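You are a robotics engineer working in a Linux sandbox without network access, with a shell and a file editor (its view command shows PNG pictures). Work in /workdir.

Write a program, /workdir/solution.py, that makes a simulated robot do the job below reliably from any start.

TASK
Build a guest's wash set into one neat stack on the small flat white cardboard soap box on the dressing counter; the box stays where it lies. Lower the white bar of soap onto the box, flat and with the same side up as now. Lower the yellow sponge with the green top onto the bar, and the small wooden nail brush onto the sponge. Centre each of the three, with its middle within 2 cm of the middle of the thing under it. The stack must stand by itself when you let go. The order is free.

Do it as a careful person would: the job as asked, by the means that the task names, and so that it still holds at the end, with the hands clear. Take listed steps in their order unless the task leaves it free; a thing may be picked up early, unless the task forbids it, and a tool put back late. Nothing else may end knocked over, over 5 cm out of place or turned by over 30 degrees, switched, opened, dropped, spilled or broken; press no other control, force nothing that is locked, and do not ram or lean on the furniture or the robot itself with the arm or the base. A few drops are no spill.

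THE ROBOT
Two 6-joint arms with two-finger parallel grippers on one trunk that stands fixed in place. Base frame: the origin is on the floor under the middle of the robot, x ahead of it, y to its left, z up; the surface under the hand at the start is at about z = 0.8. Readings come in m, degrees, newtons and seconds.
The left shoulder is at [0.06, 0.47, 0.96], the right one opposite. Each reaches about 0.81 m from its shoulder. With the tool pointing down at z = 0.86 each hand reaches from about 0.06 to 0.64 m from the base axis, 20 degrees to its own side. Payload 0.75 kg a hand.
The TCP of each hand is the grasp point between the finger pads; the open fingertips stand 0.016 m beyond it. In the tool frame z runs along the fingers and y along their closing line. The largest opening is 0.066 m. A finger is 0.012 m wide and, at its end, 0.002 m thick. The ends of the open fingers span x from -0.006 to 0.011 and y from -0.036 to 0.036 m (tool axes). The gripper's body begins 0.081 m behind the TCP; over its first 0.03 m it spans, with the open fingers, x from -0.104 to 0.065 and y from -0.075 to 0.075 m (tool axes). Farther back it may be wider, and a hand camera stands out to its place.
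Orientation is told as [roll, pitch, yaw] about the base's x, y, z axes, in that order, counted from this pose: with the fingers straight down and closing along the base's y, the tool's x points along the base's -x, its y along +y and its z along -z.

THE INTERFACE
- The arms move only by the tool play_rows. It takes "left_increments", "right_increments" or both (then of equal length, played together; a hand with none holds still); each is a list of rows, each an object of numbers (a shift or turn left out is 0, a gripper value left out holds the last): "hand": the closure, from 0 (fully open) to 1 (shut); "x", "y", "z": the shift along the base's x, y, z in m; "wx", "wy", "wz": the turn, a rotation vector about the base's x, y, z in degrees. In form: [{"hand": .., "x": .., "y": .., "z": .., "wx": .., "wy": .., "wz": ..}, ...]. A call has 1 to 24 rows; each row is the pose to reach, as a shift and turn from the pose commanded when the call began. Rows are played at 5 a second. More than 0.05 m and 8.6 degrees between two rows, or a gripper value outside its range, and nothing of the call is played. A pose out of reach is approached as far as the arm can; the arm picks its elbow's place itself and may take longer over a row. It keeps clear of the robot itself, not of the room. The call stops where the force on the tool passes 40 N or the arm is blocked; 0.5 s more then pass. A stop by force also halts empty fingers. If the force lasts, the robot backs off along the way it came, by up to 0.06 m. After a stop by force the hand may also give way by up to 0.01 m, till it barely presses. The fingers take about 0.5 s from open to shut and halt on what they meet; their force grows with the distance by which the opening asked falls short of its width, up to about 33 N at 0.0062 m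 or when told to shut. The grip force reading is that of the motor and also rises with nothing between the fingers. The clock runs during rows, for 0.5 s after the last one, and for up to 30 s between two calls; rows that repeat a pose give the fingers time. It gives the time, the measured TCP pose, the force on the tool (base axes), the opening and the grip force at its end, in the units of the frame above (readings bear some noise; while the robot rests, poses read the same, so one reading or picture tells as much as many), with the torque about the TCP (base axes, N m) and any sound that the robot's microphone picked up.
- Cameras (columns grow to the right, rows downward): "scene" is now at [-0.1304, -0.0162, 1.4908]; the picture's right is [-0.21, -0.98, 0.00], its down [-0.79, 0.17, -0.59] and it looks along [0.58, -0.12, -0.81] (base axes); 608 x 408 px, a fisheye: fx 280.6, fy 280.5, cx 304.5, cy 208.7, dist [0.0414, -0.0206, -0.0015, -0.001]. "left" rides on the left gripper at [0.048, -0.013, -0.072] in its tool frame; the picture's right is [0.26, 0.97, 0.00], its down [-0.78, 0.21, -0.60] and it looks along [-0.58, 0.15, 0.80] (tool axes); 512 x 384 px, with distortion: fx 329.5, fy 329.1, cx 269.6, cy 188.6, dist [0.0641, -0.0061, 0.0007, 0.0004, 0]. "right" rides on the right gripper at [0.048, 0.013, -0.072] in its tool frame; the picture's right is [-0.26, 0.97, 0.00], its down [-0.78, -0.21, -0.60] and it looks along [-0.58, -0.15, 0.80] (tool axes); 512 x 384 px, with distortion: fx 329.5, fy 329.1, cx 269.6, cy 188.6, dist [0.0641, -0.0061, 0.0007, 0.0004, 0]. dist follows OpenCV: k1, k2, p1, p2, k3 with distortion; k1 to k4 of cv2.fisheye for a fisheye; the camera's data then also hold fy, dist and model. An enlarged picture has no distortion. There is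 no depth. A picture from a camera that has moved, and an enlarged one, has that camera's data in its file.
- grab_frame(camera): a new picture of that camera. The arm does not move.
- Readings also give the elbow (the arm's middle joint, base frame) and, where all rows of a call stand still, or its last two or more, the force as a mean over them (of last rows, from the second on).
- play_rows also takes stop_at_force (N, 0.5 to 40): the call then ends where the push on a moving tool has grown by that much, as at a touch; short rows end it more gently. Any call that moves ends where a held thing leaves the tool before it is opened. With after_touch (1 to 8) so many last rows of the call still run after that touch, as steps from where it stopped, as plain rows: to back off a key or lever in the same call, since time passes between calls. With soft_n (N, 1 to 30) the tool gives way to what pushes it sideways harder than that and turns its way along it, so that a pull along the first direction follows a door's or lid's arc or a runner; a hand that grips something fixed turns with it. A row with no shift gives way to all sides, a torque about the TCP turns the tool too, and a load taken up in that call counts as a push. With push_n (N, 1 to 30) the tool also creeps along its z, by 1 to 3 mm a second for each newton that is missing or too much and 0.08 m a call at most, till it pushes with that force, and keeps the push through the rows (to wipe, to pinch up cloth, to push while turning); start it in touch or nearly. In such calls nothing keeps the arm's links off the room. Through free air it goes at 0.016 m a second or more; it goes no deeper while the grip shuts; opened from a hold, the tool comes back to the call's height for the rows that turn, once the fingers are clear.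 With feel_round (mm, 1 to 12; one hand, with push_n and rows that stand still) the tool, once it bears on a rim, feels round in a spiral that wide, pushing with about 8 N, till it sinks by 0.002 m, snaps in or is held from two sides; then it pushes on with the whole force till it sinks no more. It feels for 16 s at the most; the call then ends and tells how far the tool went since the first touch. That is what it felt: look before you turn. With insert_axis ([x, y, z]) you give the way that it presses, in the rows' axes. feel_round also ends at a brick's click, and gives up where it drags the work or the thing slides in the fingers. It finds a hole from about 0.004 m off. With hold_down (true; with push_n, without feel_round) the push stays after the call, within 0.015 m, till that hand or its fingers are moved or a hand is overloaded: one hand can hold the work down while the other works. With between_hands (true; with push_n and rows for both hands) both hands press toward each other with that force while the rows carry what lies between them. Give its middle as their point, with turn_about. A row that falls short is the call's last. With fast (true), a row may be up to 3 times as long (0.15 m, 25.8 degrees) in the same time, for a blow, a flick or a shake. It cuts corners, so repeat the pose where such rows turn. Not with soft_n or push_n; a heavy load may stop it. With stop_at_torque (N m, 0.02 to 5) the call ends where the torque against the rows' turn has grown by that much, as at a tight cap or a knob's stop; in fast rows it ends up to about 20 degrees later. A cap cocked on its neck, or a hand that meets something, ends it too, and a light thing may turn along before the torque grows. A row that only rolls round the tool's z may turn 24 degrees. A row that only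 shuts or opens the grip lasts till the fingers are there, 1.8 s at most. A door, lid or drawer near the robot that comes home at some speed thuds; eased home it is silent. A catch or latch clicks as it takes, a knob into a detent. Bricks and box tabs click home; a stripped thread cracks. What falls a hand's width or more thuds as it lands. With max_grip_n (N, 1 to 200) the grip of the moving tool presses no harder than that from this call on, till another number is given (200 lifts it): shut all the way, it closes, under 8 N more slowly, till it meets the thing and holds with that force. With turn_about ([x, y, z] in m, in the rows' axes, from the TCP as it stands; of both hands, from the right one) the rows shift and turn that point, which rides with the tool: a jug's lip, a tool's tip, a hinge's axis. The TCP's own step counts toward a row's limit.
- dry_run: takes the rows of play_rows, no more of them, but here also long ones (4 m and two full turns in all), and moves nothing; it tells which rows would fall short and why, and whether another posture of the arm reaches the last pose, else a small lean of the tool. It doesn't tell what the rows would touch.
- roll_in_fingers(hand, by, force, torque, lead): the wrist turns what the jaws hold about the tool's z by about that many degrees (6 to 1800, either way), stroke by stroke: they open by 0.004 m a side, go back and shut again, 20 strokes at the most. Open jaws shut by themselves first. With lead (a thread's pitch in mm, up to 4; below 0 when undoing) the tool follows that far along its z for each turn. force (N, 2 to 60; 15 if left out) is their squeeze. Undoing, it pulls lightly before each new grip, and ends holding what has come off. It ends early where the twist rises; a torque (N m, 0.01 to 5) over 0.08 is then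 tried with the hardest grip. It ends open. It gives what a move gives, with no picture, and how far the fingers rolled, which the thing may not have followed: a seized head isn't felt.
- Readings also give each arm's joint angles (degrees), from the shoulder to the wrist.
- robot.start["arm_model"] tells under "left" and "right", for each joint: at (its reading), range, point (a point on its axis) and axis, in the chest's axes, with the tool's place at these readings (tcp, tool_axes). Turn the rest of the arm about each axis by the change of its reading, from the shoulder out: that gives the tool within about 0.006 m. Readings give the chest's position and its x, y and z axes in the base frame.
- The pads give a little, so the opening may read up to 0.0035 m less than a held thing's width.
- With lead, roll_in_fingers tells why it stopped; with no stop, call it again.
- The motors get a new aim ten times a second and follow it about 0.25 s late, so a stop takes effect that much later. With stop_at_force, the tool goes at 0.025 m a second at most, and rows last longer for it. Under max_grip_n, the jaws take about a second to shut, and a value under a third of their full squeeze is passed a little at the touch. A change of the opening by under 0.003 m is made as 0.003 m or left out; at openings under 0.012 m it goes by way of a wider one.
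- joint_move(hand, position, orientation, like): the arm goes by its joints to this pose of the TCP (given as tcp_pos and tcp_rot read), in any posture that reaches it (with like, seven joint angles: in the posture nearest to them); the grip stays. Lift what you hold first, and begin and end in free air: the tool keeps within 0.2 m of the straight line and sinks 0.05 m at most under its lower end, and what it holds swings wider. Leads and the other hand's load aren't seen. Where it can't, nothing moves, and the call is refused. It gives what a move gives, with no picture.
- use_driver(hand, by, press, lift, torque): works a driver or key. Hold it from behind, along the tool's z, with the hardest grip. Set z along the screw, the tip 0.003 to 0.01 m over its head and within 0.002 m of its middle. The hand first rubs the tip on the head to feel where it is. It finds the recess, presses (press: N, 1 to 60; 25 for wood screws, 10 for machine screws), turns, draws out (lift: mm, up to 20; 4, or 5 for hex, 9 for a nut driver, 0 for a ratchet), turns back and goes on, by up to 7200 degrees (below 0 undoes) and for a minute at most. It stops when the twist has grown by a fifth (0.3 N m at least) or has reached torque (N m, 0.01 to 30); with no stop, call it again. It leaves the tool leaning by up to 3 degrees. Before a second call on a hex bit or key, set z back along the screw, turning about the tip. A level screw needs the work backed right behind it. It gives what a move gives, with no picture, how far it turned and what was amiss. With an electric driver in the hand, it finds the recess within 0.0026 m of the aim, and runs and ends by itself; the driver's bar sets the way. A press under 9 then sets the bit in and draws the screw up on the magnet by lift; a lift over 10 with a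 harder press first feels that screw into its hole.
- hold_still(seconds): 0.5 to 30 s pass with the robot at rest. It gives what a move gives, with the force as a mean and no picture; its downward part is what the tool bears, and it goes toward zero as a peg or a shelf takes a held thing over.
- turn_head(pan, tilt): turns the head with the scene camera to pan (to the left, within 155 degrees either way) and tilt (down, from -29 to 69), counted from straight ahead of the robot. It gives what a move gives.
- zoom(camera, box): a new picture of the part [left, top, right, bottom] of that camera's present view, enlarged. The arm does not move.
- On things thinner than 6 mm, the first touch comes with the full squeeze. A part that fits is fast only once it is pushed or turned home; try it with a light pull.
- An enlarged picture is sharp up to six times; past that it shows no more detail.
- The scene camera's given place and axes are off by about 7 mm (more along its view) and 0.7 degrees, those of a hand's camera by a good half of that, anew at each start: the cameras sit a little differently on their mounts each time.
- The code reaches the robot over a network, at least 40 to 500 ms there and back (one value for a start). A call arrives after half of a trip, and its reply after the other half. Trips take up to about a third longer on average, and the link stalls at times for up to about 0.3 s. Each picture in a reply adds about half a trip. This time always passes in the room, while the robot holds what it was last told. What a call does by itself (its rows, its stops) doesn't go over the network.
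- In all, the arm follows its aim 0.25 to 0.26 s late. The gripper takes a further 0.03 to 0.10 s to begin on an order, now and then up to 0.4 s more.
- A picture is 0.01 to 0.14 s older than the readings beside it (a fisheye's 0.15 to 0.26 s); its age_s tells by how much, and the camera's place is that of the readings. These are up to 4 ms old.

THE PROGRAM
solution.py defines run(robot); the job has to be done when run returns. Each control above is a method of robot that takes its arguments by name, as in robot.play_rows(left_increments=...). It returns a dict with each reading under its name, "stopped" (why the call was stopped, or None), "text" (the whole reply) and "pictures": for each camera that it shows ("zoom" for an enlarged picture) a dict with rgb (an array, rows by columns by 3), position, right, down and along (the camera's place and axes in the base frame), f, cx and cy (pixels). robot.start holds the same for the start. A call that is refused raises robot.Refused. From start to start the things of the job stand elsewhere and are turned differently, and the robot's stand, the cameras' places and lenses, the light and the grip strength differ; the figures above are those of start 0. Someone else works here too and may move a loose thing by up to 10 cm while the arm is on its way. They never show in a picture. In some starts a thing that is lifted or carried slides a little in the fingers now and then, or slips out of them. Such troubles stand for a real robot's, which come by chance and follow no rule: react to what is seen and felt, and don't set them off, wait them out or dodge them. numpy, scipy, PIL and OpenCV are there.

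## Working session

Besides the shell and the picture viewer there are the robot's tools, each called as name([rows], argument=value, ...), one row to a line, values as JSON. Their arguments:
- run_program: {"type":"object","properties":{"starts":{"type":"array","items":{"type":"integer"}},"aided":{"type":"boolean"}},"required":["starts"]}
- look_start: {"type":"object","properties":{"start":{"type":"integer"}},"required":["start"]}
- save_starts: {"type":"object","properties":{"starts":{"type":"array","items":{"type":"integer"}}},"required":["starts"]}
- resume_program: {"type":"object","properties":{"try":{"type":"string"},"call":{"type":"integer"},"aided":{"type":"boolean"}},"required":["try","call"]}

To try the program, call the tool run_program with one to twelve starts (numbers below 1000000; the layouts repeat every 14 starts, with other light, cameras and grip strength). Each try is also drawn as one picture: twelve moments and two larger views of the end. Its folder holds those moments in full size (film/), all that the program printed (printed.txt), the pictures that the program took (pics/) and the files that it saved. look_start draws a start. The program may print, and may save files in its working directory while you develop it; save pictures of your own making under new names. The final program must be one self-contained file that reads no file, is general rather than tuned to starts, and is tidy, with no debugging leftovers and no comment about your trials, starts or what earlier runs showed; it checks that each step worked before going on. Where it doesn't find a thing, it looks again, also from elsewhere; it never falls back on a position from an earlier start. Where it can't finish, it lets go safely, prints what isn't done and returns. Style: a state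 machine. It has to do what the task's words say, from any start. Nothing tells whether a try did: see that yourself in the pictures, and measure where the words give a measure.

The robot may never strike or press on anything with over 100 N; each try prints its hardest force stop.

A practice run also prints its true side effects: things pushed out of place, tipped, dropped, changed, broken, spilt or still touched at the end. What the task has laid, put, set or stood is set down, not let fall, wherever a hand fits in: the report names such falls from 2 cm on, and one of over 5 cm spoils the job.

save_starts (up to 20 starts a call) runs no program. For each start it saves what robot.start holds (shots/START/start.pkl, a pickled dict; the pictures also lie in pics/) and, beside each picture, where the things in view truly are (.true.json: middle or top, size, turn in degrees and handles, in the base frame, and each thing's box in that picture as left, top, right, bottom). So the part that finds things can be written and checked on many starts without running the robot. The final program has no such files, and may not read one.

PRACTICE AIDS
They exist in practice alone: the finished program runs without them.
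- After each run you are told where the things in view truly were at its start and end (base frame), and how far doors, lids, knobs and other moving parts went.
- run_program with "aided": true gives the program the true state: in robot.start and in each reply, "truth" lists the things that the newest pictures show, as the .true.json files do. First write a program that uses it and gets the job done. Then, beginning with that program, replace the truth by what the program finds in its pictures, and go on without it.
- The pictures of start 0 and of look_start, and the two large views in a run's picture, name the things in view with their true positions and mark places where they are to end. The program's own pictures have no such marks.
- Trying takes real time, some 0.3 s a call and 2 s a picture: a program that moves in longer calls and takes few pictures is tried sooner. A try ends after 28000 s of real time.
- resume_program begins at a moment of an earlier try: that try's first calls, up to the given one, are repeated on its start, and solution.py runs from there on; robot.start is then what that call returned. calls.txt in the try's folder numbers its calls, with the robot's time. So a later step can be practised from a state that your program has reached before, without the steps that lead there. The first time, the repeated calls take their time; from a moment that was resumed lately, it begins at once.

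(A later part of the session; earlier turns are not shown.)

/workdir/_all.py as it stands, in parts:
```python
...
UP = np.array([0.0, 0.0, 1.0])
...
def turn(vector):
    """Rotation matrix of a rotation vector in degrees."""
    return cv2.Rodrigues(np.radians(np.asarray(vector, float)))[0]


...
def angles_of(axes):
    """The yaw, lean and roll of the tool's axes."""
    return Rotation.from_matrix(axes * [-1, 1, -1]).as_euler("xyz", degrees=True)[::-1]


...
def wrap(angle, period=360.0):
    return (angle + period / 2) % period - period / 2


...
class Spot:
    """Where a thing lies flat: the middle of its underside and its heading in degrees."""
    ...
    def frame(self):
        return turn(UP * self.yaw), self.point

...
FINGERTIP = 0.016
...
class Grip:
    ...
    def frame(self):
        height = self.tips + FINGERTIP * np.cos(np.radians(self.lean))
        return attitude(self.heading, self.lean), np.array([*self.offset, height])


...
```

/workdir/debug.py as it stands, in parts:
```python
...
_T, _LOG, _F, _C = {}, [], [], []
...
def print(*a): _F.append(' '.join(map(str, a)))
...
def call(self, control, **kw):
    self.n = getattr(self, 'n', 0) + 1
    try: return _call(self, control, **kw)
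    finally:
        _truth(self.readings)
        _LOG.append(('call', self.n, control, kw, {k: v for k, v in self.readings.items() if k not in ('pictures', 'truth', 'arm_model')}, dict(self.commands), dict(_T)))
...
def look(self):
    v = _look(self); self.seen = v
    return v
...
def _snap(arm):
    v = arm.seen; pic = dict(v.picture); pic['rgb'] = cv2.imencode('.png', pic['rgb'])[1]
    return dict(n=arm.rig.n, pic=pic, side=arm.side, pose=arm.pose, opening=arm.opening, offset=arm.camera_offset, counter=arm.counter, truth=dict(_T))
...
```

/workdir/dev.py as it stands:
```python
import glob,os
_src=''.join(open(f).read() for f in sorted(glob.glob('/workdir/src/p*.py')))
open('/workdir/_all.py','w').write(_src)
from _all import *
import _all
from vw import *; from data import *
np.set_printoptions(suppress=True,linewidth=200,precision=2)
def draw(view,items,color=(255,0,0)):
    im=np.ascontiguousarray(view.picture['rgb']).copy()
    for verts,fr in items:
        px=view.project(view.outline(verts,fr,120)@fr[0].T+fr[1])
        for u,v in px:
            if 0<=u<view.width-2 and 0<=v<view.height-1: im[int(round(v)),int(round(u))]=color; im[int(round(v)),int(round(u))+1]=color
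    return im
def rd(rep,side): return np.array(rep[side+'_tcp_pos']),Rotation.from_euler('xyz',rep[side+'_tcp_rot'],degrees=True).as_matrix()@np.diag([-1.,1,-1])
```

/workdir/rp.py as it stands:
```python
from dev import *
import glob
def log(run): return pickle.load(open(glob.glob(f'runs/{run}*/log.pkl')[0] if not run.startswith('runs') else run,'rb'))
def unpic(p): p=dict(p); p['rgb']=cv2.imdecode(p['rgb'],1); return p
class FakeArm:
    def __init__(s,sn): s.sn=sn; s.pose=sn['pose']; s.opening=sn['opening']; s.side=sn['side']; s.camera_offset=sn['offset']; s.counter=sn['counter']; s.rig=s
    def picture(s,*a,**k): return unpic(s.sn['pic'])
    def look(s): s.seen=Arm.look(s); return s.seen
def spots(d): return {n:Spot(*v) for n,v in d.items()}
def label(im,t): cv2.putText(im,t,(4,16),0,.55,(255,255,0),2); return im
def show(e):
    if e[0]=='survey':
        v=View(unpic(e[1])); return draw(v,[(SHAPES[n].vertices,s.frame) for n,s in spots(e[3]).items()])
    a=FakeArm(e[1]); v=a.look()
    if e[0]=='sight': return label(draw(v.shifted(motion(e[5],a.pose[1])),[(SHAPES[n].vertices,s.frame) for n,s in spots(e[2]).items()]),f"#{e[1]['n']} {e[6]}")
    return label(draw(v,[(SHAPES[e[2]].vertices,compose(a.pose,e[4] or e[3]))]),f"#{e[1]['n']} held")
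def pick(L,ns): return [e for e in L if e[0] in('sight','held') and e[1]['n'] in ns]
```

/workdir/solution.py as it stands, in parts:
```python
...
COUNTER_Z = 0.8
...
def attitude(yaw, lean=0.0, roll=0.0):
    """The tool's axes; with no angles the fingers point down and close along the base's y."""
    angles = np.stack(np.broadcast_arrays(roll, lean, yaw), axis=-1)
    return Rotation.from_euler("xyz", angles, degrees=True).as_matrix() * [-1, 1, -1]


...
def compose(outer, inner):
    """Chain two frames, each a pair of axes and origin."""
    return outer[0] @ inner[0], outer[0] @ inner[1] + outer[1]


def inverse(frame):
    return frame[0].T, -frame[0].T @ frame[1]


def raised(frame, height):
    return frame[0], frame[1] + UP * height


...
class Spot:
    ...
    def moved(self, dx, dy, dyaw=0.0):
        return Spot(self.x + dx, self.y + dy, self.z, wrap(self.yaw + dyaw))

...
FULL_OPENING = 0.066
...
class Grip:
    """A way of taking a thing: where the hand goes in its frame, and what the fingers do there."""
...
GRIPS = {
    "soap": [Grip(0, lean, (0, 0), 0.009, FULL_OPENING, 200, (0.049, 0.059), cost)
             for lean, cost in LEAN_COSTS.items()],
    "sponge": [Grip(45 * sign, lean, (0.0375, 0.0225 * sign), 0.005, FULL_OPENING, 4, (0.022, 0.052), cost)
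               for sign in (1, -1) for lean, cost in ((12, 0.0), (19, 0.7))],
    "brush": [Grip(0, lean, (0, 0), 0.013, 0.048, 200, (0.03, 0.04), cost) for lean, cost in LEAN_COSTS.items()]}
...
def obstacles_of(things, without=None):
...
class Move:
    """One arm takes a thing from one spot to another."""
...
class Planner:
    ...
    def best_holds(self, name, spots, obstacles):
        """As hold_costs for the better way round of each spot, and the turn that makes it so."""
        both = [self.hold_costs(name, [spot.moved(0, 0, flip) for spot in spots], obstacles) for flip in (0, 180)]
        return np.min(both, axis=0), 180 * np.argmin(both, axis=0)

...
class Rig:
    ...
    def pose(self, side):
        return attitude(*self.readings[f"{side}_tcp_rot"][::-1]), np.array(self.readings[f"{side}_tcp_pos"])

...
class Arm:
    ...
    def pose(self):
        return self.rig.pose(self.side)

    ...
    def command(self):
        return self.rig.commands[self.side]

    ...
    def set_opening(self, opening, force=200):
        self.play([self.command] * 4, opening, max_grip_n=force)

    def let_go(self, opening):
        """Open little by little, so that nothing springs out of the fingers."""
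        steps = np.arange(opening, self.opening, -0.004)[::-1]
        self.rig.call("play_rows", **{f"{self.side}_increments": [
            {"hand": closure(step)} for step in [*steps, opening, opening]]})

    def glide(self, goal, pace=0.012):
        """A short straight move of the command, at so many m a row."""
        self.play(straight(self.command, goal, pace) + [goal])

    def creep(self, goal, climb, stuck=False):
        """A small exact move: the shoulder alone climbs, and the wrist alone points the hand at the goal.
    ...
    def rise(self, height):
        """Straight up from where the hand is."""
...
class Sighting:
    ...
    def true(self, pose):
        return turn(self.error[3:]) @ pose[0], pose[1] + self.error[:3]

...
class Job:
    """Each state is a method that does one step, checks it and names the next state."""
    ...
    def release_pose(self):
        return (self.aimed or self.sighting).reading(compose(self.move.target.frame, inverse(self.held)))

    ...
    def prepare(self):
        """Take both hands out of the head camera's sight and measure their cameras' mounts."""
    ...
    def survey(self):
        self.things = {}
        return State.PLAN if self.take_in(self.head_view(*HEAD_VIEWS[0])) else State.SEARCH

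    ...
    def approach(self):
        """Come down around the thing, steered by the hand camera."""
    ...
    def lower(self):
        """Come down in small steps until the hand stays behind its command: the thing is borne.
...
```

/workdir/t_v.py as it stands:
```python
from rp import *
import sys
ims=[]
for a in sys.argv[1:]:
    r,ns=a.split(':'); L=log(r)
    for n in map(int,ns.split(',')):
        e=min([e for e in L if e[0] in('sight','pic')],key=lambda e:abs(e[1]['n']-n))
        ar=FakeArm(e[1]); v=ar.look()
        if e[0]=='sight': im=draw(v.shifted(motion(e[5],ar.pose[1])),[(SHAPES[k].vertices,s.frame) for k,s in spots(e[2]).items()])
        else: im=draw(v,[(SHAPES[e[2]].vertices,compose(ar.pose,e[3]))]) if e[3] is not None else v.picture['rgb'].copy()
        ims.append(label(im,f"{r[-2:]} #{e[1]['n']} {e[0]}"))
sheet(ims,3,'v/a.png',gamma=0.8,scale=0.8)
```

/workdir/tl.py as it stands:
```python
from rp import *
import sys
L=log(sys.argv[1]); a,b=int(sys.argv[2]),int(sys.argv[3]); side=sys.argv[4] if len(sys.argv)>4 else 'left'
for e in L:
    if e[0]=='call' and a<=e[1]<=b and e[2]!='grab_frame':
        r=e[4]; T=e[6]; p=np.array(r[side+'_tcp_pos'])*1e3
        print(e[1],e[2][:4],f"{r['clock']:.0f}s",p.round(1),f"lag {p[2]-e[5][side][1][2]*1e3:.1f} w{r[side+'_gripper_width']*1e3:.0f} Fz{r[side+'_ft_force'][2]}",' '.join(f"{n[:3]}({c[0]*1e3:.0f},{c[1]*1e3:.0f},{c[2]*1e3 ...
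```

View /workdir/v/a.png

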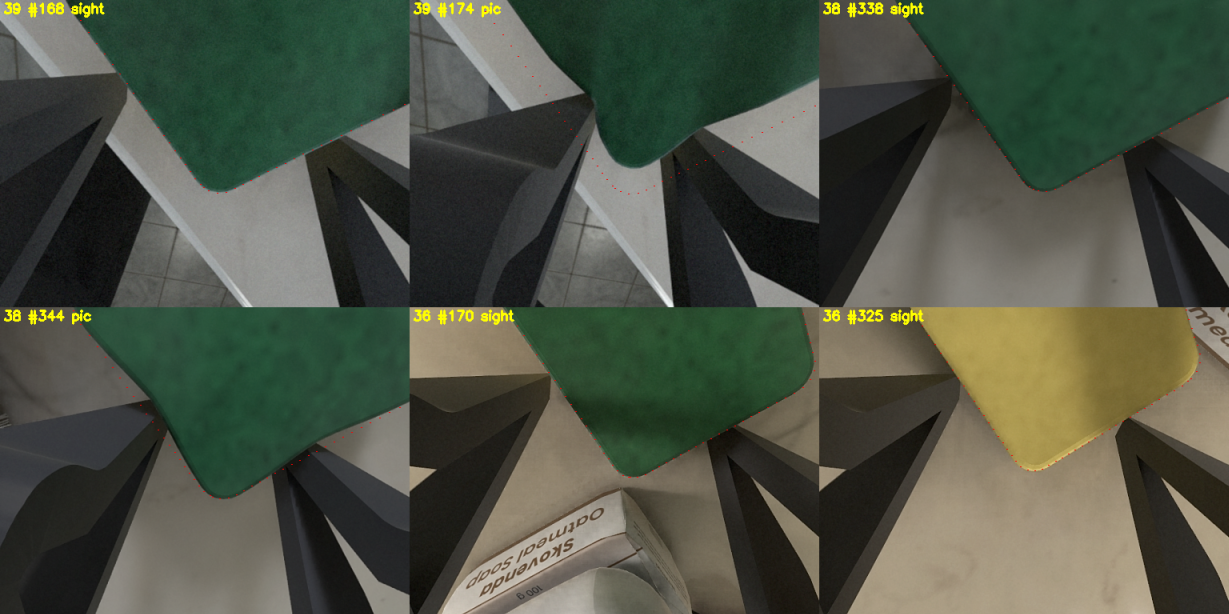

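```bash
cd /workdir && cat > t_sg.py <<'E'
from rp import *
import sys
rows=[]
for r in sys.argv[1:]:
  for f in sorted(glob.glob(f'runs/{r}*/log.pkl')):
    L=log(f); C=[e for e in L if e[0]=='call']
    for i,e in enumerate(C):
        if e[3].get('max_grip_n',200)<100:
            side='left' if 'left_increments' in e[3] else 'right'
            p,R=rd(C[i-1][4],side); c,y,t=C[i-1][6]['sponge']
            s=[x for x in L if x[0]=='sight' and x[1]['n']<=e[1]][-1]
            sp=Spot(*s[2]['sponge']); err=s[5]; Rt=turn(err[3:])@R; pt=p+err[:3]
            yaw,lean,roll=angles_of(Rt); H=turn(UP*yaw)
            corners=np.array([[a*.048,b*.033,0] for a in(1,-1) for b in (1,-1)])@sp.frame[0].T+sp.point
            k=corners[np.argmin(np.linalg.norm(corners-pt,axis=1))]
            tip=pt+Rt@[0.0085,0,FINGERTIP]
            rel=(k-tip)@H*1e3
            q=C[min(i+2,len(C)-1)]; c2,y2,t2=q[6]['sponge']
            rows.append((rel[0],f"{f[5:-8]} #{e[1]} depth {rel[0]:.1f} across {rel[1]:.1f} tipz {-rel[2]:.1f} yaw {wrap(yaw-sp.yaw,180):.0f} lean {lean:.0f} roll {roll:.0f} -> w {e[4][side+'_gripper_width']*1e3:.1f} {q[4][side+'_gripper_width']*1e3:.1f} d{np.round((c2-c)@H*1e3,1)} y{wrap(y2-y,180):.0f}"))
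for _,l in sorted(rows): print(l)
E
python t_sg.py 016 017; python tl.py 017_start36 216 224 left
```

```text
017_start34 #221 depth 26.0 across 0.6 tipz 5.9 yaw 45 lean 12 roll -2 -> w 23.5 19.4 d[-5.6  1.5  2. ] y-1
016_start28 #124 depth 26.0 across 1.1 tipz 7.8 yaw 44 lean 12 roll -2 -> w 39.8 39.8 d[-0.7 -0.7  1. ] y-1
017_start37 #180 depth 26.2 across 0.4 tipz 6.6 yaw 45 lean 13 roll 2 -> w 39.9 37.6 d[-0.  -1.4  1. ] y-3
017_start34 #268 depth 26.3 across 1.2 tipz 5.0 yaw 45 lean 12 roll -3 -> w 39.4 36.0 d[-0.8 -0.7  0. ] y-7
017_start32 #148 depth 26.5 across -0.4 tipz 6.5 yaw 45 lean 12 roll -1 -> w 37.7 37.7 d[ 0.7 -0.7  0. ] y-3
016_start31 #262 depth 26.5 across 0.2 tipz 5.8 yaw -45 lean 14 roll 1 -> w 30.2 30.2 d[-6.2  1.4  1. ] y-8
017_start39 #169 depth 26.6 across 0.6 tipz 5.5 yaw 45 lean 12 roll -2 -> w 22.8 22.6 d[-7.1  0.   0. ] y-1
017_start35 #120 depth 26.8 across -0.8 tipz 7.3 yaw 45 lean 13 roll 1 -> w 39.2 39.2 d[-0.7  0.7  0. ] y-2
017_start38 #339 depth 27.0 across 0.0 tipz 6.7 yaw 46 lean 13 roll 2 -> w 37.7 37.7 d[-0.  -1.4  1. ] y-1
016_start31 #192 depth 27.1 across 1.4 tipz 6.3 yaw 44 lean 13 roll -3 -> w 38.2 38.2 d[-2.8 -0.   1. ] y-3
017_start36 #171 depth 27.3 across -0.2 tipz 5.0 yaw -45 lean 14 roll 0 -> w 32.0 32.0 d[-4.2  1.5  0. ] y-8
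016_start29 #120 depth 27.3 across -0.0 tipz 6.1 yaw -45 lean 14 roll 1 -> w 37.0 37.0 d[1.4 1.4 2. ] y-1
017_start36 #379 depth 27.4 across -1.4 tipz 7.5 yaw 46 lean 15 roll 3 -> w 30.9 22.8 d[-6.1  3.6  1. ] y-2
017_start36 #326 depth 28.3 across -2.3 tipz 9.5 yaw -45 lean 18 roll 1 -> w 52.5 65.3 d[0.3 0.9 0. ] y1
017_start36 #269 depth 28.4 across -0.3 tipz 7.3 yaw -45 lean 15 roll 2 -> w 39.4 37.6 d[-0.7  0.7  0. ] y1
016_start30 #247 depth 29.2 across 0.6 tipz 5.5 yaw -45 lean 15 roll -1 -> w 39.4 39.4 d[-0.7  0.7  0. ] y2
217 play 259s [363.6 180.  820.4] lag -11.3 w66 Fz4.4 soa(499,109,849,y91,t0) spo(404,199,816,y179,t+0) bru(338,-94,817,y5,t0)
219 play 261s [364.1 180.3 817.5] lag -4.9 w66 Fz17.8 soa(499,109,849,y91,t0) spo(404,199,816,y179,t+0) bru(338,-94,817,y5,t0)
221 play 262s [364.2 180.3 817.4] lag 2.0 w66 Fz25.6 soa(499,109,849,y91,t0) spo(404,199,816,y179,t+0) bru(338,-94,817,y5,t0)
223 play 263s [364.  180.3 817.5] lag 0.0 w66 Fz5.1 soa(499,109,849,y91,t0) spo(404,199,816,y179,t+0) bru(338,-94,817,y5,t0)
224 play 264s [364.2 179.9 817.8] lag 0.3 w66 Fz-4.6 soa(499,109,849,y91,t0) spo(404,199,816,y179,t+0) bru(338,-94,817,y5,t0)
```

```bash
cd /workdir && grep -il pinch exp*.py; for f in exp[3-8].py; do echo "== $f"; grep -n "def _exp" -A30 $f | cut -c1-170 | head -0; wc -l $f; done; tail -42 exp9.py | cut -c1-200; ls runs/01[0-4]*/ | head -30; grep -h "z 8[12]" runs/017_start36/log.txt | awk '{print $1,$2,$(NF-9),$(NF-8),$(NF-7),$(NF-6),$NF}' | tr '\n' ';'
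```

```text
== exp3.py
22 exp3.py
== exp4.py
45 exp4.py
== exp5.py
61 exp5.py
== exp6.py
56 exp6.py
== exp7.py
72 exp7.py
== exp8.py
78 exp8.py
def _exp(robot):
    job = Job(robot); job.prepare(); job.survey()
    arm = job.arm = job.arms['left']
    spot = job.things['sponge']; group = {'sponge': spot}
    obstacles = job.obstacles('sponge')
    def grip_pose(corner, lean, d, tips=0.007):
        sx, sy = corner; F = spot.frame[0]
        fwd = F @ np.array([sx, sy, 0]) / np.sqrt(2)
        axes = attitude(np.degrees(np.arctan2(fwd[1], fwd[0])), lean)
        return axes, spot.point + F @ [0.048 * sx, 0.033 * sy, tips] - fwd * d - axes @ [0.0085, 0, FINGERTIP]
    def cost(corner, lean):
        axes, p = grip_pose(corner, lean, 0.027)
        st, _, bend, twist = posture('left', axes, p + UP * 0.07)
        room = min(o.clearance(hand_points(0.066) @ axes.T + p) for o in obstacles[1:])
        return 10 * (st > 0.58) + 10 * (abs(twist) > 140) - min(room, 0.03) * 100 + st
    home = None
    for k, (lean, d, q) in enumerate([(12, .027, 4), (20, .027, 4), (20, .027, 2), (20, .027, 7), (28, .027, 4), (20, .023, 4), (12, .029, 2), (12, .029, 7)]):
        corner = min(product((1, -1), repeat=2), key=lambda c: cost(c, lean))
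        goal = grip_pose(corner, lean, d)
        s = Sighting(arm, group, job.others(group))
        job.settle_over(s, goal, 0.05)
        for h in (0.038, 0.028, 0.016, 0.007, 0.0, 0.0):
            g = s.reading(goal); arm.creep(g, min(0.0, g[1][2] + h - arm.pose[1][2])); s.update()
        miss = (s.true(arm.pose)[1] - goal[1]) @ attitude(angles_of(goal[0])[0]) * [-1e3, 1e3, -1e3]
        def rel(): return np.round((_T['sponge'][0] - arm.pose[1]) @ arm.pose[0] * 1e3 - r0, 0), _T['sponge'][2], round(wrap(_T['sponge'][1] - angles_of(arm.pose[0])[0] - y0, 180)), arm.opening
        r0 = (_T['sponge'][0] - arm.pose[1]) @ arm.pose[0] * 1e3; y0 = _T['sponge'][1] - angles_of(arm.pose[0])[0]; start = arm.pose
        if home is None: home = _T['sponge'][0].copy()
        print(f'  @@ lean {lean} d {d} q {q} corner {corner} cost {cost(corner, lean):.1f} miss {miss} conf {s.sure}')
        arm.set_opening(0.0, q); a = rel()
        try:
            arm.rise(0.05); b = rel(); arm.look(); _LOG.append(('pic', _snap(arm)))
            c = arm.command; arm.glide((turn(UP * 30) @ c[0], c[1] + [-0.03, 0, 0]), 0.025); arm.glide(c, 0.025); arm.rig.call('hold_still', seconds=8)
            print('  @@   shut', *a, 'lifted', *b, 'swung', *rel())
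        except Trouble as t: print('  @@ lost', t, a); continue
        g = (start[0], start[1])
        for _ in range(12):
            arm.creep(g, max(-0.012, min(0, start[1][2] - 0.001 - arm.pose[1][2])))
            if arm.pose[1][2] < start[1][2] + 0.0005: break
        c0 = _T['sponge'][0].copy(); arm.set_opening(FULL_OPENING); c1 = _T['sponge'][0].copy()
        arm.rise(0.04)
        print('  @@   opened', (c1 - c0) * 1e3, 'left', (_T['sponge'][0] - c1) * 1e3, 'from home', (_T['sponge'][0] - home) * 1e3)
_run = _exp
runs/010_start3/:
calls.txt
film
film.png
log.pkl
log.txt
pics
printed.txt
solution.py

runs/010_start5/:
calls.txt
film
film.png
log.pkl
log.txt
pics
printed.txt
solution.py

runs/010_start6/:
calls.txt
film
film.png
log.pkl
log.txt
pics
printed.txt
solution.py

#30 soap 2.1 -2.9 -2.1] w 824;#168 sponge -1. ] w [ 827;#170 sponge 1.4 -1. ] w 819;#218 sponge [-0.9 0.5 7.4] w 820;#220 sponge [-1.2 0.8 7.5] w 818;#222 sponge [-1.4 0.7 7.5] w 817;#266 sponge 1.5 -0.9] w [ 826;#268 sponge -1. ] w [ 821;#319 sponge [-1.9 -4. 6.9] w 818;#321 sponge [-2.2 -4.3 6.5] w 819;#323 sponge [-2.4 -4.5 6.3] w 816;#325 sponge [-2.3 -4.4 6.3] w 816;#376 sponge [-4.9 -1.9 -1.3] w 828;#378 sponge [-5.1 -1.9 -1.4] w 822;#427 brush -3.2 2. ] w 827;
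```

```bash
cd /workdir && grep -h "sponge \[" runs/017_start36/log.txt | awk 'NR%2==1' | sed 's/  */ /g' | head -30; python t_v.py 017_start36:200,202,204,208,214,220
```

```text
 #154 sponge [1.0, 0.75, 0.82] t [-0.7 1.2 2.6] w [ 3.6 -2.1 -1.5] z 907
 #158 sponge [1.0] t [-1.5 2. 1.3] w [ 3.5 -2. -1.7] z 885
 #162 sponge [1.0] t [-1.8 1.4 -0.7] w [ 3.5 -2. -1.8] z 857
 #166 sponge [1.0] t [-2.2 1.2 -0.9] w [ 3.5 -2. -1.9] z 839
 #170 sponge [1.0] t [-2.3 1.4 -1. ] w [ 3.5 -2. -2.1] z 819
 #206 sponge [1.0] t [ 6.1 -5.7 8.6] w [ 4.4 0.4 -2.7] z 898
 #210 sponge [1.0] t [ 1.6 -2.6 7. ] w [ 4.5 0.5 -3.3] z 860
 #214 sponge [1.0] t [ 0.2 -0.9 7.8] w [ 4.6 0.5 -4.2] z 841
 #218 sponge [1.0] t [-0.9 0.5 7.4] w [ 4.6 0.5 -4.4] z 820
 #222 sponge [0.98] t [-1.4 0.7 7.5] w [ 4.6 0.5 -4.5] z 817
 #252 sponge [1.0] t [1.2 1. 2.7] w [ 3.9 -0.8 -1.5] z 908
 #256 sponge [1.0] t [-0.8 0.9 0.2] w [ 3.8 -1. -1.8] z 869
 #260 sponge [1.0] t [-1.2 0.9 0.1] w [ 3.8 -1. -2. ] z 858
 #264 sponge [1.0] t [-1.4 1. -0.7] w [ 3.8 -1. -2. ] z 838
 #268 sponge [1.0] t [-1.9 1.5 -1. ] w [ 3.8 -1. -2. ] z 821
 #305 sponge [1.0] t [ 4.9 -8.4 8.6] w [ 3.8 0.4 -2.8] z 906
 #309 sponge [1.0] t [ 1.6 -5.1 7.9] w [ 3.4 0.6 -3.2] z 871
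 #313 sponge [1.0] t [ 0.3 -4.5 7.5] w [ 3.4 0.6 -3.7] z 850
 #317 sponge [1.0] t [-1.4 -4.2 6.8] w [ 3.4 0.6 -4. ] z 830
 #321 sponge [1.0] t [-2.2 -4.3 6.5] w [ 3.4 0.6 -4.3] z 819
 #325 sponge [1.0] t [-2.3 -4.4 6.3] w [ 3.4 0.6 -4.6] z 816
 #360 sponge [1.0] t [-2.5 -2.3 -2.3] w [ 3.2 0.8 -2.8] z 918
 #364 sponge [0.98] t [-3.1 -0.6 -2.3] w [ 3.1 0.4 -3.1] z 879
 #368 sponge [1.0] t [-3.6 -1. -2.1] w [ 3.1 0.4 -3.3] z 860
 #372 sponge [1.0] t [-4.6 -1.3 -1.5] w [ 3.1 0.4 -3.5] z 840
 #376 sponge [1.0] t [-4.9 -1.9 -1.3] w [ 3.1 0.4 -3.5] z 828
 #463 sponge [1.0, 1.0, 1.0] t [ 1.4 0.2 -3.4] w [ 2.9 -0.6 -0.3] z 990
 #467 sponge [1.0] t [-2.2 0. -4.5] w [ 2.5 -1.4 -0.8] z 962
 #471 sponge [1.0] t [-2.1 -0. -4.4] w [ 2.5 -1.4 -0.9] z 946
```

View /workdir/v/a.png

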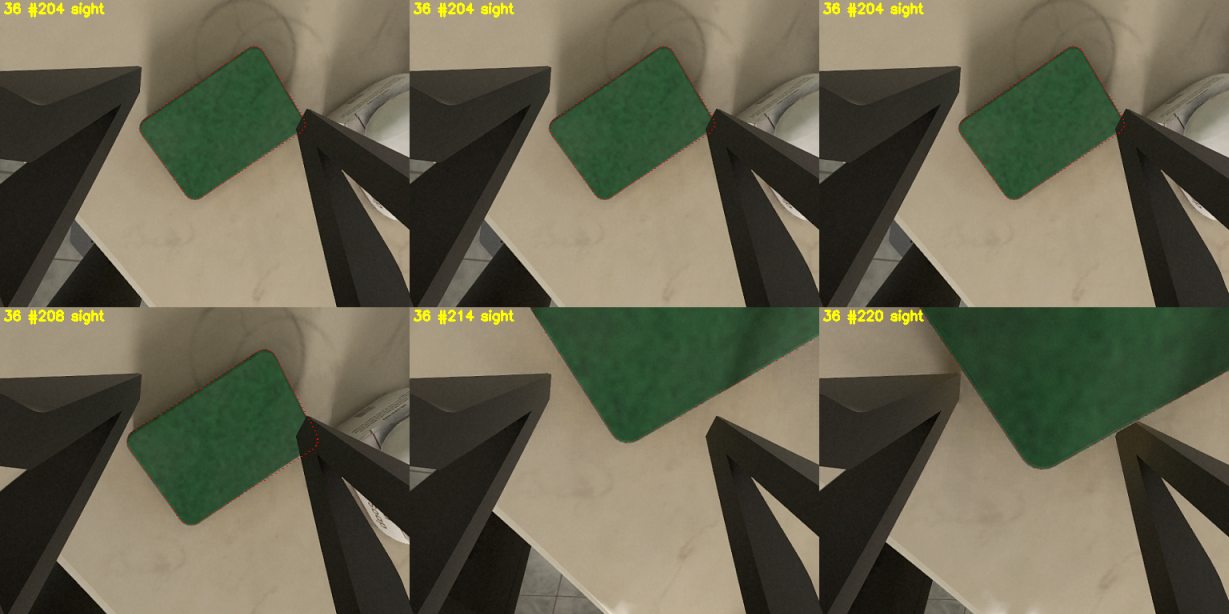

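```bash
cd /workdir && cat > t_j.py <<'E'
from rp import *
import sys
L=log(sys.argv[1]); side=sys.argv[4]
for e in L:
    if e[0]=='call' and int(sys.argv[2])<=e[1]<=int(sys.argv[3]) and e[2]!='grab_frame':
        r=e[4]; print(e[1],np.round(np.array(r[side+'_tcp_pos'])*1e3,1),np.round(e[5][side][1]*1e3,1),r[side+'_tcp_rot'],r[side+'_joint angles'],r[side+'_ft_force'],r[side+'_moment'])
E
python t_j.py 017_start36 213 225 left; python t_j.py 017_start36 316 328 left;python t_j.py 017_start36 165 171 left; cat runs/017_start36/printed.txt | tail -20 | cut -c1-300
```

```text
213 [362.4 181.2 841.3] [363.1 180.9 855.3] [4.6, 8.8, -130.6] [48.1, 21.4, 0.0, 105.4, -12.2, 50.4, -75.3] [-1.8, 1.6, 4.6] [-0.02, -0.03, 0.04]
215 [362.7 180.7 829.8] [363.9 180.5 842.8] [4.1, 8.8, -130.8] [48.1, 23.0, 0.0, 105.4, -12.3, 49.2, -75.2] [0.1, -1.4, 5.3] [0.25, 0.28, 0.11]
217 [363.6 180.  820.4] [365.  179.8 831.7] [4.1, 8.8, -130.8] [48.0, 24.3, 0.0, 105.5, -12.5, 47.9, -74.9] [-1.2, 0.3, 4.4] [0.24, 0.23, 0.1]
219 [364.1 180.3 817.5] [366.4 178.6 822.4] [4.1, 8.8, -130.6] [48.0, 24.7, 0.0, 105.5, -12.7, 47.6, -74.5] [-4.3, 3.7, 17.8] [0.75, 0.73, 0.15]
221 [364.2 180.3 817.4] [367.4 177.6 815.4] [4.1, 8.9, -130.6] [48.0, 24.7, 0.0, 105.5, -12.7, 47.6, -74.5] [-16.2, 14.4, 25.6] [0.58, 0.76, 0.06]
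223 [364.  180.3 817.5] [364.  180.3 817.5] [4.0, 8.9, -130.6] [48.1, 24.7, 0.0, 105.5, -12.7, 47.7, -74.5] [2.8, -4.8, 5.1] [0.1, 0.27, 0.02]
224 [364.2 179.9 817.8] [364.  180.3 817.5] [4.2, 8.9, -130.5] [48.1, 24.7, 0.0, 105.4, -12.8, 47.6, -74.3] [5.0, -6.2, -4.6] [0.32, 0.17, 0.07]
225 [365.3 179.  823.6] [365.9 178.5 825.5] [4.7, 8.9, -130.5] [48.1, 23.9, 0.0, 105.4, -12.8, 47.9, -74.4] [1.7, -4.0, -7.6] [0.05, -0.12, 0.04]
316 [402.  158.5 830.5] [402.5 159.3 832.3] [4.1, 16.7, -156.5] [48.5, 26.7, 0.0, 100.0, -20.5, 45.8, -95.2] [0.2, -2.4, 4.8] [0.26, 0.22, 0.15]
318 [402.1 160.5 818.3] [402.7 159.3 821.5] [3.3, 16.8, -156.3] [48.5, 28.4, 0.0, 100.0, -21.3, 45.1, -94.0] [-6.4, 6.6, 4.5] [0.27, 0.24, 0.14]
320 [404.9 158.6 819.2] [404.4 159.3 812.5] [4.4, 17.3, -155.4] [48.5, 28.4, 0.0, 100.0, -22.0, 44.3, -92.6] [-4.3, 6.4, 3.8] [0.17, 0.18, 0.15]
322 [405.9 156.7 815.9] [406.6 156.9 813.1] [4.8, 17.2, -155.6] [48.5, 28.8, 0.0, 100.0, -22.1, 43.4, -92.7] [-4.3, 4.9, 5.1] [-0.11, 0.04, 0.07]
324 [405.9 156.7 815.8] [406.4 156.6 807.8] [4.7, 17.2, -155.7] [48.5, 28.9, 0.0, 100.0, -22.1, 43.4, -92.8] [-3.6, 4.1, 5.5] [-0.08, -0.19, -0.08]
326 [405.2 159.9 814.7] [405.3 158.4 805.6] [4.0, 17.4, -155.5] [48.5, 28.9, 0.0, 100.1, -22.5, 44.1, -92.3] [-0.3, -0.7, 11.1] [0.44, 0.32, 0.21]
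327 [405.1 156.7 815.3] [405.3 158.4 805.6] [4.3, 17.4, -156.5] [48.7, 28.9, 0.0, 99.9, -22.3, 43.7, -93.2] [-6.5, 6.4, 5.4] [0.07, -0.11, -0.16]
328 [405.1 156.6 815.4] [405.3 158.4 805.6] [4.3, 17.3, -156.4] [48.6, 29.0, 0.0, 99.9, -22.2, 43.7, -93.3] [-1.3, 0.2, 0.7] [-0.06, -0.17, -0.14]
165 [446.9 174.  839.1] [449.9 171.7 855.5] [-3.4, 12.1, -43.7] [36.6, 43.1, 0.0, 67.2, 1.9, 82.2, -7.2] [3.7, -1.0, 4.8] [0.16, 0.39, 0.01]
167 [444.  175.1 826.6] [448.2 173.8 842.1] [-3.8, 13.4, -43.8] [36.6, 44.6, 0.0, 67.2, 2.1, 82.0, -7.3] [-11.5, 8.7, 3.4] [0.11, -0.01, 0.01]
169 [445.8 174.  819.4] [447.3 173.8 831.1] [-3.6, 13.0, -43.4] [36.6, 45.3, 0.0, 67.1, 2.1, 80.9, -6.9] [0.2, 0.0, 2.8] [0.25, 0.26, -0.02]
171 [446.8 174.1 819.3] [449.3 172.3 825.3] [-3.5, 12.9, -43.4] [36.6, 45.4, 0.0, 67.1, 2.0, 80.8, -6.9] [-7.0, 5.4, 1.6] [-0.09, -0.23, 0.0]
GRASP: the sponge is not in the fingers
APPROACH: a move was stopped: stopped in row 2 (left hand): the force on the tool passed its limit at 40 N (the readings are from after the stop); the commanded
CARRY: a move was stopped: stopped in row 10 (left hand): the held thing left the tool; the commanded pose is now the measured one
GRASP: the sponge is not in the fingers
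The stack stands. soap(-1,1,32,y1,t0) sponge(-2,1,31,y-10,t+5) brush(1,11,31,y-0,t11)
```

```bash
cd /workdir && cat > exp11.py <<'E'

def _exp(robot):
    job = Job(robot); job.prepare(); job.survey()
    arm = job.arm = job.arms['left']
    off = job.things['sponge'].point - _T['sponge'][0]; home = job.things['sponge']
    job.pile = {'box': job.things['box']}
    rng = np.random.default_rng(int(abs(off[0]) * 1e6))
    V = VARIANTS * 2
    for k in rng.permutation(len(V)):
        lean, depth, tips, mode = V[k]
        c, y, _ = _T['sponge']; spot = job.things['sponge'] = Spot(c[0] + off[0], c[1] + off[1], COUNTER_Z, y)
        GRIPS['sponge'] = []
        for sign in (1, -1):
            axes = attitude(45 * sign, lean)
            p = np.array([0.048, 0.033 * sign, 0]) - depth * np.array([1, sign, 0]) / np.sqrt(2) - axes @ [0.0085, 0, FINGERTIP]
            GRIPS['sponge'].append(Grip(45 * sign, lean, tuple(p[:2]), tips, FULL_OPENING, 4, (0.005, 0.06), 0))
        costs, flips = job.planner.best_holds('sponge', [spot], obstacles_of(job.things, 'sponge'))
        i = 2 * int(np.argmin(costs[::2, 0] + rng.random(2))); grip = GRIPS['sponge'][i // 2]
        src = spot.moved(0, 0, flips[i, 0]); job.move = Move('sponge', 'left', grip, src, replace(home, yaw=src.yaw)); job.aimed = None; job.held = None
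        out = f'@ {V[k]} yaw {angles_of(compose(src.frame, grip.frame)[0])[0]:.0f}'
        try:
            job.approach()
            H = turn(UP * angles_of(arm.pose[0])[0]); c0, y0, _ = _T['sponge']; p0 = arm.pose; goal = compose(src.frame, grip.frame)
            job.held = compose(inverse(job.sighting.true(arm.pose)), src.frame)
            def rel():
                d = ((_T['sponge'][0] - arm.pose[1]) @ arm.pose[0] - (c0 - p0[1]) @ p0[0]) @ p0[0].T @ H * 1e3
                return f" | {d[0]:.0f},{d[1]:.0f},{d[2]:.0f} y{wrap(_T['sponge'][1] - y0 - angles_of(arm.pose[0])[0] + angles_of(p0[0])[0], 180):.0f} {_T['sponge'][2]} w{arm.opening * 1e3:.0f}"
            if mode > 1: arm.set_opening(0.0, mode)
            else: arm.set_opening(mode, 200)
            out += rel(); arm.rise(0.03); arm.look(); _LOG.append(('pic', _snap(arm), 'sponge', job.held, 'x'))
            c = arm.command; arm.glide((turn(UP * 25) @ c[0], c[1] + [-0.03, 0, 0.02]), 0.025); arm.glide(raised(job.release_pose(), 0.04), 0.025); arm.rig.call('hold_still', seconds=6)
            out += rel(); job.lower(); c1 = _T['sponge'][0].copy(); arm.let_go(FULL_OPENING)
            d = (_T['sponge'][0] - c1) @ H * 1e3; out += f' | rel {d[0]:.0f},{d[1]:.0f}'
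            s = job.sighting
            if rng.random() < 0.5:
                arm.rise(0.008); arm.creep(arm.pose, -0.008); lag = arm.pose[1][2] - arm.command[1][2]
                for _ in range(14):
                    arm.creep(arm.pose, -0.003)
                    if arm.pose[1][2] - arm.command[1][2] - lag > 0.012: break
                t = s.true(arm.pose); out += f" touch {min((t[1] + t[0] @ [x, y, FINGERTIP])[2] for x in (-0.0014, 0.0085) for y in (-0.034, 0.034)) * 1e3 - 800:.1f} tz {s.error[2] * 1e3:.1f} F{job.rig.readings['left_ft_force'][2]:.0f}"
        except Trouble as t:
            out += ' !! ' + str(t)[:70]; arm.set_opening(FULL_OPENING)
        arm.rise(0.04); print(' ' + out)
_run = _exp
E
cat > mkx.sh <<'E'
#!/bin/bash
# usage: mkx.sh expN.py 'extra python'
cd /workdir; cat src/p*.py debug.py > solution.py; echo "$2" >> solution.py; cat $1 >> solution.py; python -c "import solution"
E
chmod +x mkx.sh; ./mkx.sh exp11.py 'VARIANTS=[(12,.027,.008,4),(0,.025,.008,4),(-8,.023,.008,4),(12,.027,.008,.036),(0,.025,.008,.036),(22,.028,.008,4),(12,.027,.016,4),(0,.025,.016,.036)]'
```

```text
(no output)
```

run_program(starts=[36,39,34,31], aided=true)

```text
start 36: the program ran to its end; ended at 1101 s after 915 calls; force stops 0; side effects: none; picture: runs/018_start36/film.png
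truly, at the start (base frame, m): bar of soap middle [0.493, -0.02, 0.815], turned 0.0 degrees; soap box middle [0.5, 0.11, 0.817], turned -90.0 degrees; sponge middle [0.409, 0.195, 0.816]; nail brush middle [0.331, -0.007, 0.817], turned 0.0 degrees; pink hair roller middle [0.605, -0.615, 0.834], turned -90.0 degrees; pink hair roller middle [0.62, -0.55, 0.834], turned -90.0 degrees; top right drawer middle [0.492, -0.65, 0.668], slid to 0.0 (shut 0.0, open 0.41); dryer switch middle [0.652, 0.171, 0.847], slid to -0.0 (shut 0.0, open 0.014); hand mirror middle [0.642, -0.75, 0.806], turned -48.0 degrees; powder brush middle [0.65, 0.39, 0.873], turned -90.0 degrees; lid middle [0.625, -0.425, 0.848], turned -80.0 degrees; top middle drawer middle [0.492, 0.28, 0.667], slid to 0.0 (shut 0.0, open 0.41); body butter jar middle [0.625, -0.425, 0.825], turned -80.0 degrees; roller heater switch middle [0.735, -0.674, 0.862], slid to 0.0 (shut 0.0, open 0.018); gold ring middle [0.62, -0.02, 0.807], turned -90.0 degrees; trinket dish middle [0.62, -0.02, 0.809], turned -90.0 degrees
truly, at the end (base frame, m): bar of soap middle [0.493, -0.02, 0.815], turned 0.0 degrees; soap box middle [0.5, 0.11, 0.817], turned -90.0 degrees; sponge middle [0.411, 0.2, 0.816]; nail brush middle [0.331, -0.007, 0.817], turned 0.0 degrees; top middle drawer middle [0.492, 0.28, 0.667], slid to 0.0 (shut 0.0, open 0.41); dryer switch middle [0.652, 0.171, 0.847], slid to -0.0 (shut 0.0, open 0.014); gold ring middle [0.62, -0.02, 0.807], turned -90.0 degrees; trinket dish middle [0.62, -0.02, 0.809], turned -90.0 degrees; powder brush middle [0.65, 0.39, 0.873], turned -90.0 degrees; plum hair dryer middle [0.687, 0.227, 0.833], turned -90.0 degrees; lid middle [0.625, -0.425, 0.848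], turned -80.0 degrees; silver bangle middle [0.585, -0.135, 0.806], turned -90.0 degrees; body butter jar middle [0.625, -0.425, 0.825], turned -80.0 degrees; pink hair roller middle [0.62, -0.55, 0.834], turned -90.0 degrees; pink hair roller middle [0.605, -0.615, 0.834], turned -90.0 degrees; toothbrush head middle [0.714, -0.395, 0.992], turned -90.0 degrees
truly, parts that move: top right drawer slides from 0 (shut) to 410 (open) mm: 0 at the start, 0 to 0 on the way, 0 at the end; dryer switch slides from 0 (shut) to 14 (open) mm: -0 at the start, -0 to -0 on the way, -0 at the end; top middle drawer slides from 0 (shut) to 410 (open) mm: 0 at the start, 0 to 0 on the way, 0 at the end; roller heater switch slides from 0 (shut) to 18 (open) mm: 0 at the start, 0 to 0 on the way, 0 at the end; toothbrush button slides from 0 (shut) to 2 (open) mm: -0 at the start, -0 to -0 on the way, -0 at the end; wide counter drawer slides from 0 (shut) to 410 (open) mm: 0 at the start, 0 to 0 on the way, 0 at the end; second middle drawer slides from 0 (shut) to 410 (open) mm: 0 at the start, 0 to 0 on the way, 0 at the end

start 39: the program ran to its end; ended at 1247 s after 894 calls; force stops 0; side effects: none; picture: runs/018_start39/film.png
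truly, at the start (base frame, m): bar of soap middle [0.399, -0.025, 0.815], turned 0.0 degrees; soap box middle [0.465, 0.119, 0.817], turned 172.0 degrees; sponge middle [0.353, 0.139, 0.816]; nail brush middle [0.475, 0.047, 0.817], turned 0.0 degrees; dryer switch middle [0.652, 0.221, 0.847], slid to -0.0 (shut 0.0, open 0.014); silver bangle middle [0.585, -0.085, 0.806], turned -90.0 degrees; powder brush middle [0.65, 0.44, 0.873], turned -90.0 degrees; wide counter drawer middle [0.491, -0.14, 0.685], slid to 0.0 (shut 0.0, open 0.41); gold ring middle [0.62, 0.03, 0.807], turned -90.0 degrees; trinket dish middle [0.62, 0.03, 0.809], turned -90.0 degrees; top middle drawer middle [0.492, 0.33, 0.667], slid to 0.0 (shut 0.0, open 0.41)
truly, at the end (base frame, m): bar of soap middle [0.399, -0.025, 0.815], turned 0.0 degrees; soap box middle [0.465, 0.119, 0.817], turned 172.0 degrees; sponge middle [0.355, 0.141, 0.816]; nail brush middle [0.475, 0.047, 0.817], turned 0.0 degrees; gold ring middle [0.62, 0.03, 0.807], turned -90.0 degrees; trinket dish middle [0.62, 0.03, 0.809], turned -90.0 degrees; top middle drawer middle [0.492, 0.33, 0.667], slid to 0.0 (shut 0.0, open 0.41); dryer switch middle [0.652, 0.221, 0.847], slid to -0.0 (shut 0.0, open 0.014); silver bangle middle [0.585, -0.085, 0.806], turned -90.0 degrees; wide counter drawer middle [0.491, -0.14, 0.685], slid to 0.0 (shut 0.0, open 0.41); lid middle [0.625, -0.375, 0.848], turned -80.0 degrees; pink hair roller middle [0.62, -0.5, 0.834], turned -90.0 degrees; body butter jar middle [0.625, -0.375, 0.825], turned -80.0 degrees; pink hair roller middle [0.605, -0.565, 0.834], turned -90.0 degrees; toothbrush head middle [0.714, -0.345, 0.992], turned -90.0 degrees; toothbrush button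 middle [0.7, -0.345, 0.904], slid to -0.0 (shut 0.0, open 0.002)
truly, parts that move: dryer switch slides from 0 (shut) to 14 (open) mm: -0 at the start, -0 to -0 on the way, -0 at the end; wide counter drawer slides from 0 (shut) to 410 (open) mm: 0 at the start, 0 to 0 on the way, 0 at the end; top middle drawer slides from 0 (shut) to 410 (open) mm: 0 at the start, 0 to 0 on the way, 0 at the end; toothbrush button slides from 0 (shut) to 2 (open) mm: -0 at the start, -0 to -0 on the way, -0 at the end

start 34: the program ran to its end; ended at 1056 s after 786 calls; force stops 2, the hardest at 48 N; side effects: none; picture: runs/018_start34/film.png
truly, at the start (base frame, m): bar of soap middle [0.448, -0.116, 0.815], turned 0.0 degrees; soap box middle [0.478, 0.097, 0.817], turned 5.0 degrees; sponge middle [0.358, 0.15, 0.816]; nail brush middle [0.34, -0.056, 0.817], turned 0.0 degrees; silver bangle middle [0.585, -0.135, 0.806], turned -90.0 degrees; wide counter drawer middle [0.491, -0.19, 0.685], slid to 0.0 (shut 0.0, open 0.41); gold ring middle [0.62, -0.02, 0.807], turned -90.0 degrees; trinket dish middle [0.62, -0.02, 0.809], turned -90.0 degrees; dryer switch middle [0.652, 0.171, 0.847], slid to -0.0 (shut 0.0, open 0.014); comb middle [0.64, -0.265, 0.802], turned -52.0 degrees; top middle drawer middle [0.492, 0.28, 0.667], slid to 0.0 (shut 0.0, open 0.41); powder brush middle [0.65, 0.39, 0.873], turned -90.0 degrees
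truly, at the end (base frame, m): bar of soap middle [0.448, -0.116, 0.815], turned 0.0 degrees; soap box middle [0.478, 0.097, 0.817], turned 5.0 degrees; sponge middle [0.358, 0.153, 0.816]; nail brush middle [0.34, -0.056, 0.817], turned 0.0 degrees; top middle drawer middle [0.492, 0.28, 0.667], slid to 0.0 (shut 0.0, open 0.41); gold ring middle [0.62, -0.02, 0.807], turned -90.0 degrees; trinket dish middle [0.62, -0.02, 0.809], turned -90.0 degrees; dryer switch middle [0.652, 0.171, 0.847], slid to -0.0 (shut 0.0, open 0.014); silver bangle middle [0.585, -0.135, 0.806], turned -90.0 degrees; lid middle [0.625, -0.425, 0.848], turned -80.0 degrees; wide counter drawer middle [0.491, -0.19, 0.685], slid to 0.0 (shut 0.0, open 0.41); body butter jar middle [0.625, -0.425, 0.825], turned -80.0 degrees; pink hair roller middle [0.62, -0.55, 0.834], turned -90.0 degrees; plum hair dryer middle [0.687, 0.227, 0.833], turned -90.0 degrees; pink hair roller middle [0.605, -0.615, 0.834], turned -90.0 degrees; toothbrush head middle [0.714, -0.395, 0.992], turned -90.0 degrees
truly, parts that move: wide counter drawer slides from 0 (shut) to 410 (open) mm: 0 at the start, 0 to 0 on the way, 0 at the end; dryer switch slides from 0 (shut) to 14 (open) mm: -0 at the start, -0 to -0 on the way, -0 at the end; top middle drawer slides from 0 (shut) to 410 (open) mm: 0 at the start, 0 to 0 on the way, 0 at the end; second middle drawer slides from 0 (shut) to 410 (open) mm: 0 at the start, 0 to 0 on the way, 0 at the end

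start 31: the program ran to its end; ended at 1117 s after 797 calls; force stops 0; side effects: sponge was dropped, not set down; picture: runs/018_start31/film.png
truly, at the start (base frame, m): bar of soap middle [0.497, -0.085, 0.815], turned 0.0 degrees; soap box middle [0.433, 0.138, 0.817], turned -76.0 degrees; sponge middle [0.404, 0.03, 0.816]; nail brush middle [0.363, -0.12, 0.817], turned 0.0 degrees; dryer switch middle [0.652, 0.121, 0.847], slid to -0.0 (shut 0.0, open 0.014); silver bangle middle [0.585, -0.185, 0.806], turned -90.0 degrees; powder brush middle [0.65, 0.34, 0.873], turned -90.0 degrees; top middle drawer middle [0.492, 0.23, 0.667], slid to 0.0 (shut 0.0, open 0.41); gold ring middle [0.62, -0.07, 0.807], turned -90.0 degrees; trinket dish middle [0.62, -0.07, 0.809], turned -90.0 degrees
truly, at the end (base frame, m): bar of soap middle [0.497, -0.085, 0.815], turned 0.0 degrees; soap box middle [0.433, 0.138, 0.817], turned -76.0 degrees; sponge middle [0.391, 0.037, 0.816]; nail brush middle [0.363, -0.12, 0.817], turned 0.0 degrees; gold ring middle [0.62, -0.07, 0.807], turned -90.0 degrees; trinket dish middle [0.62, -0.07, 0.809], turned -90.0 degrees; silver bangle middle [0.585, -0.185, 0.806], turned -90.0 degrees; dryer switch middle [0.652, 0.121, 0.847], slid to -0.0 (shut 0.0, open 0.014); lid middle [0.625, -0.475, 0.848], turned -80.0 degrees; wide counter drawer middle [0.491, -0.24, 0.685], slid to 0.0 (shut 0.0, open 0.41); top middle drawer middle [0.492, 0.23, 0.667], slid to 0.0 (shut 0.0, open 0.41); body butter jar middle [0.625, -0.475, 0.825], turned -80.0 degrees; toothbrush head middle [0.714, -0.445, 0.992], turned -90.0 degrees; pink hair roller middle [0.62, -0.6, 0.834], turned -90.0 degrees;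 plum hair dryer middle [0.687, 0.177, 0.833], turned -90.0 degrees; comb middle [0.64, -0.315, 0.802], turned -52.0 degrees
truly, parts that move: dryer switch slides from 0 (shut) to 14 (open) mm: -0 at the start, -0 to -0 on the way, -0 at the end; top middle drawer slides from 0 (shut) to 410 (open) mm: 0 at the start, 0 to 0 on the way, 0 at the end; toothbrush button slides from 0 (shut) to 2 (open) mm: -0 at the start, -0 to -0 on the way, -0 at the end; wide counter drawer slides from 0 (shut) to 410 (open) mm: 0 at the start, 0 to 0 on the way, 0 at the end; cleaner start key slides from 0 (shut) to 2 (open) mm: -0 at the start, -0 to -0 on the way, -0 at the end
```

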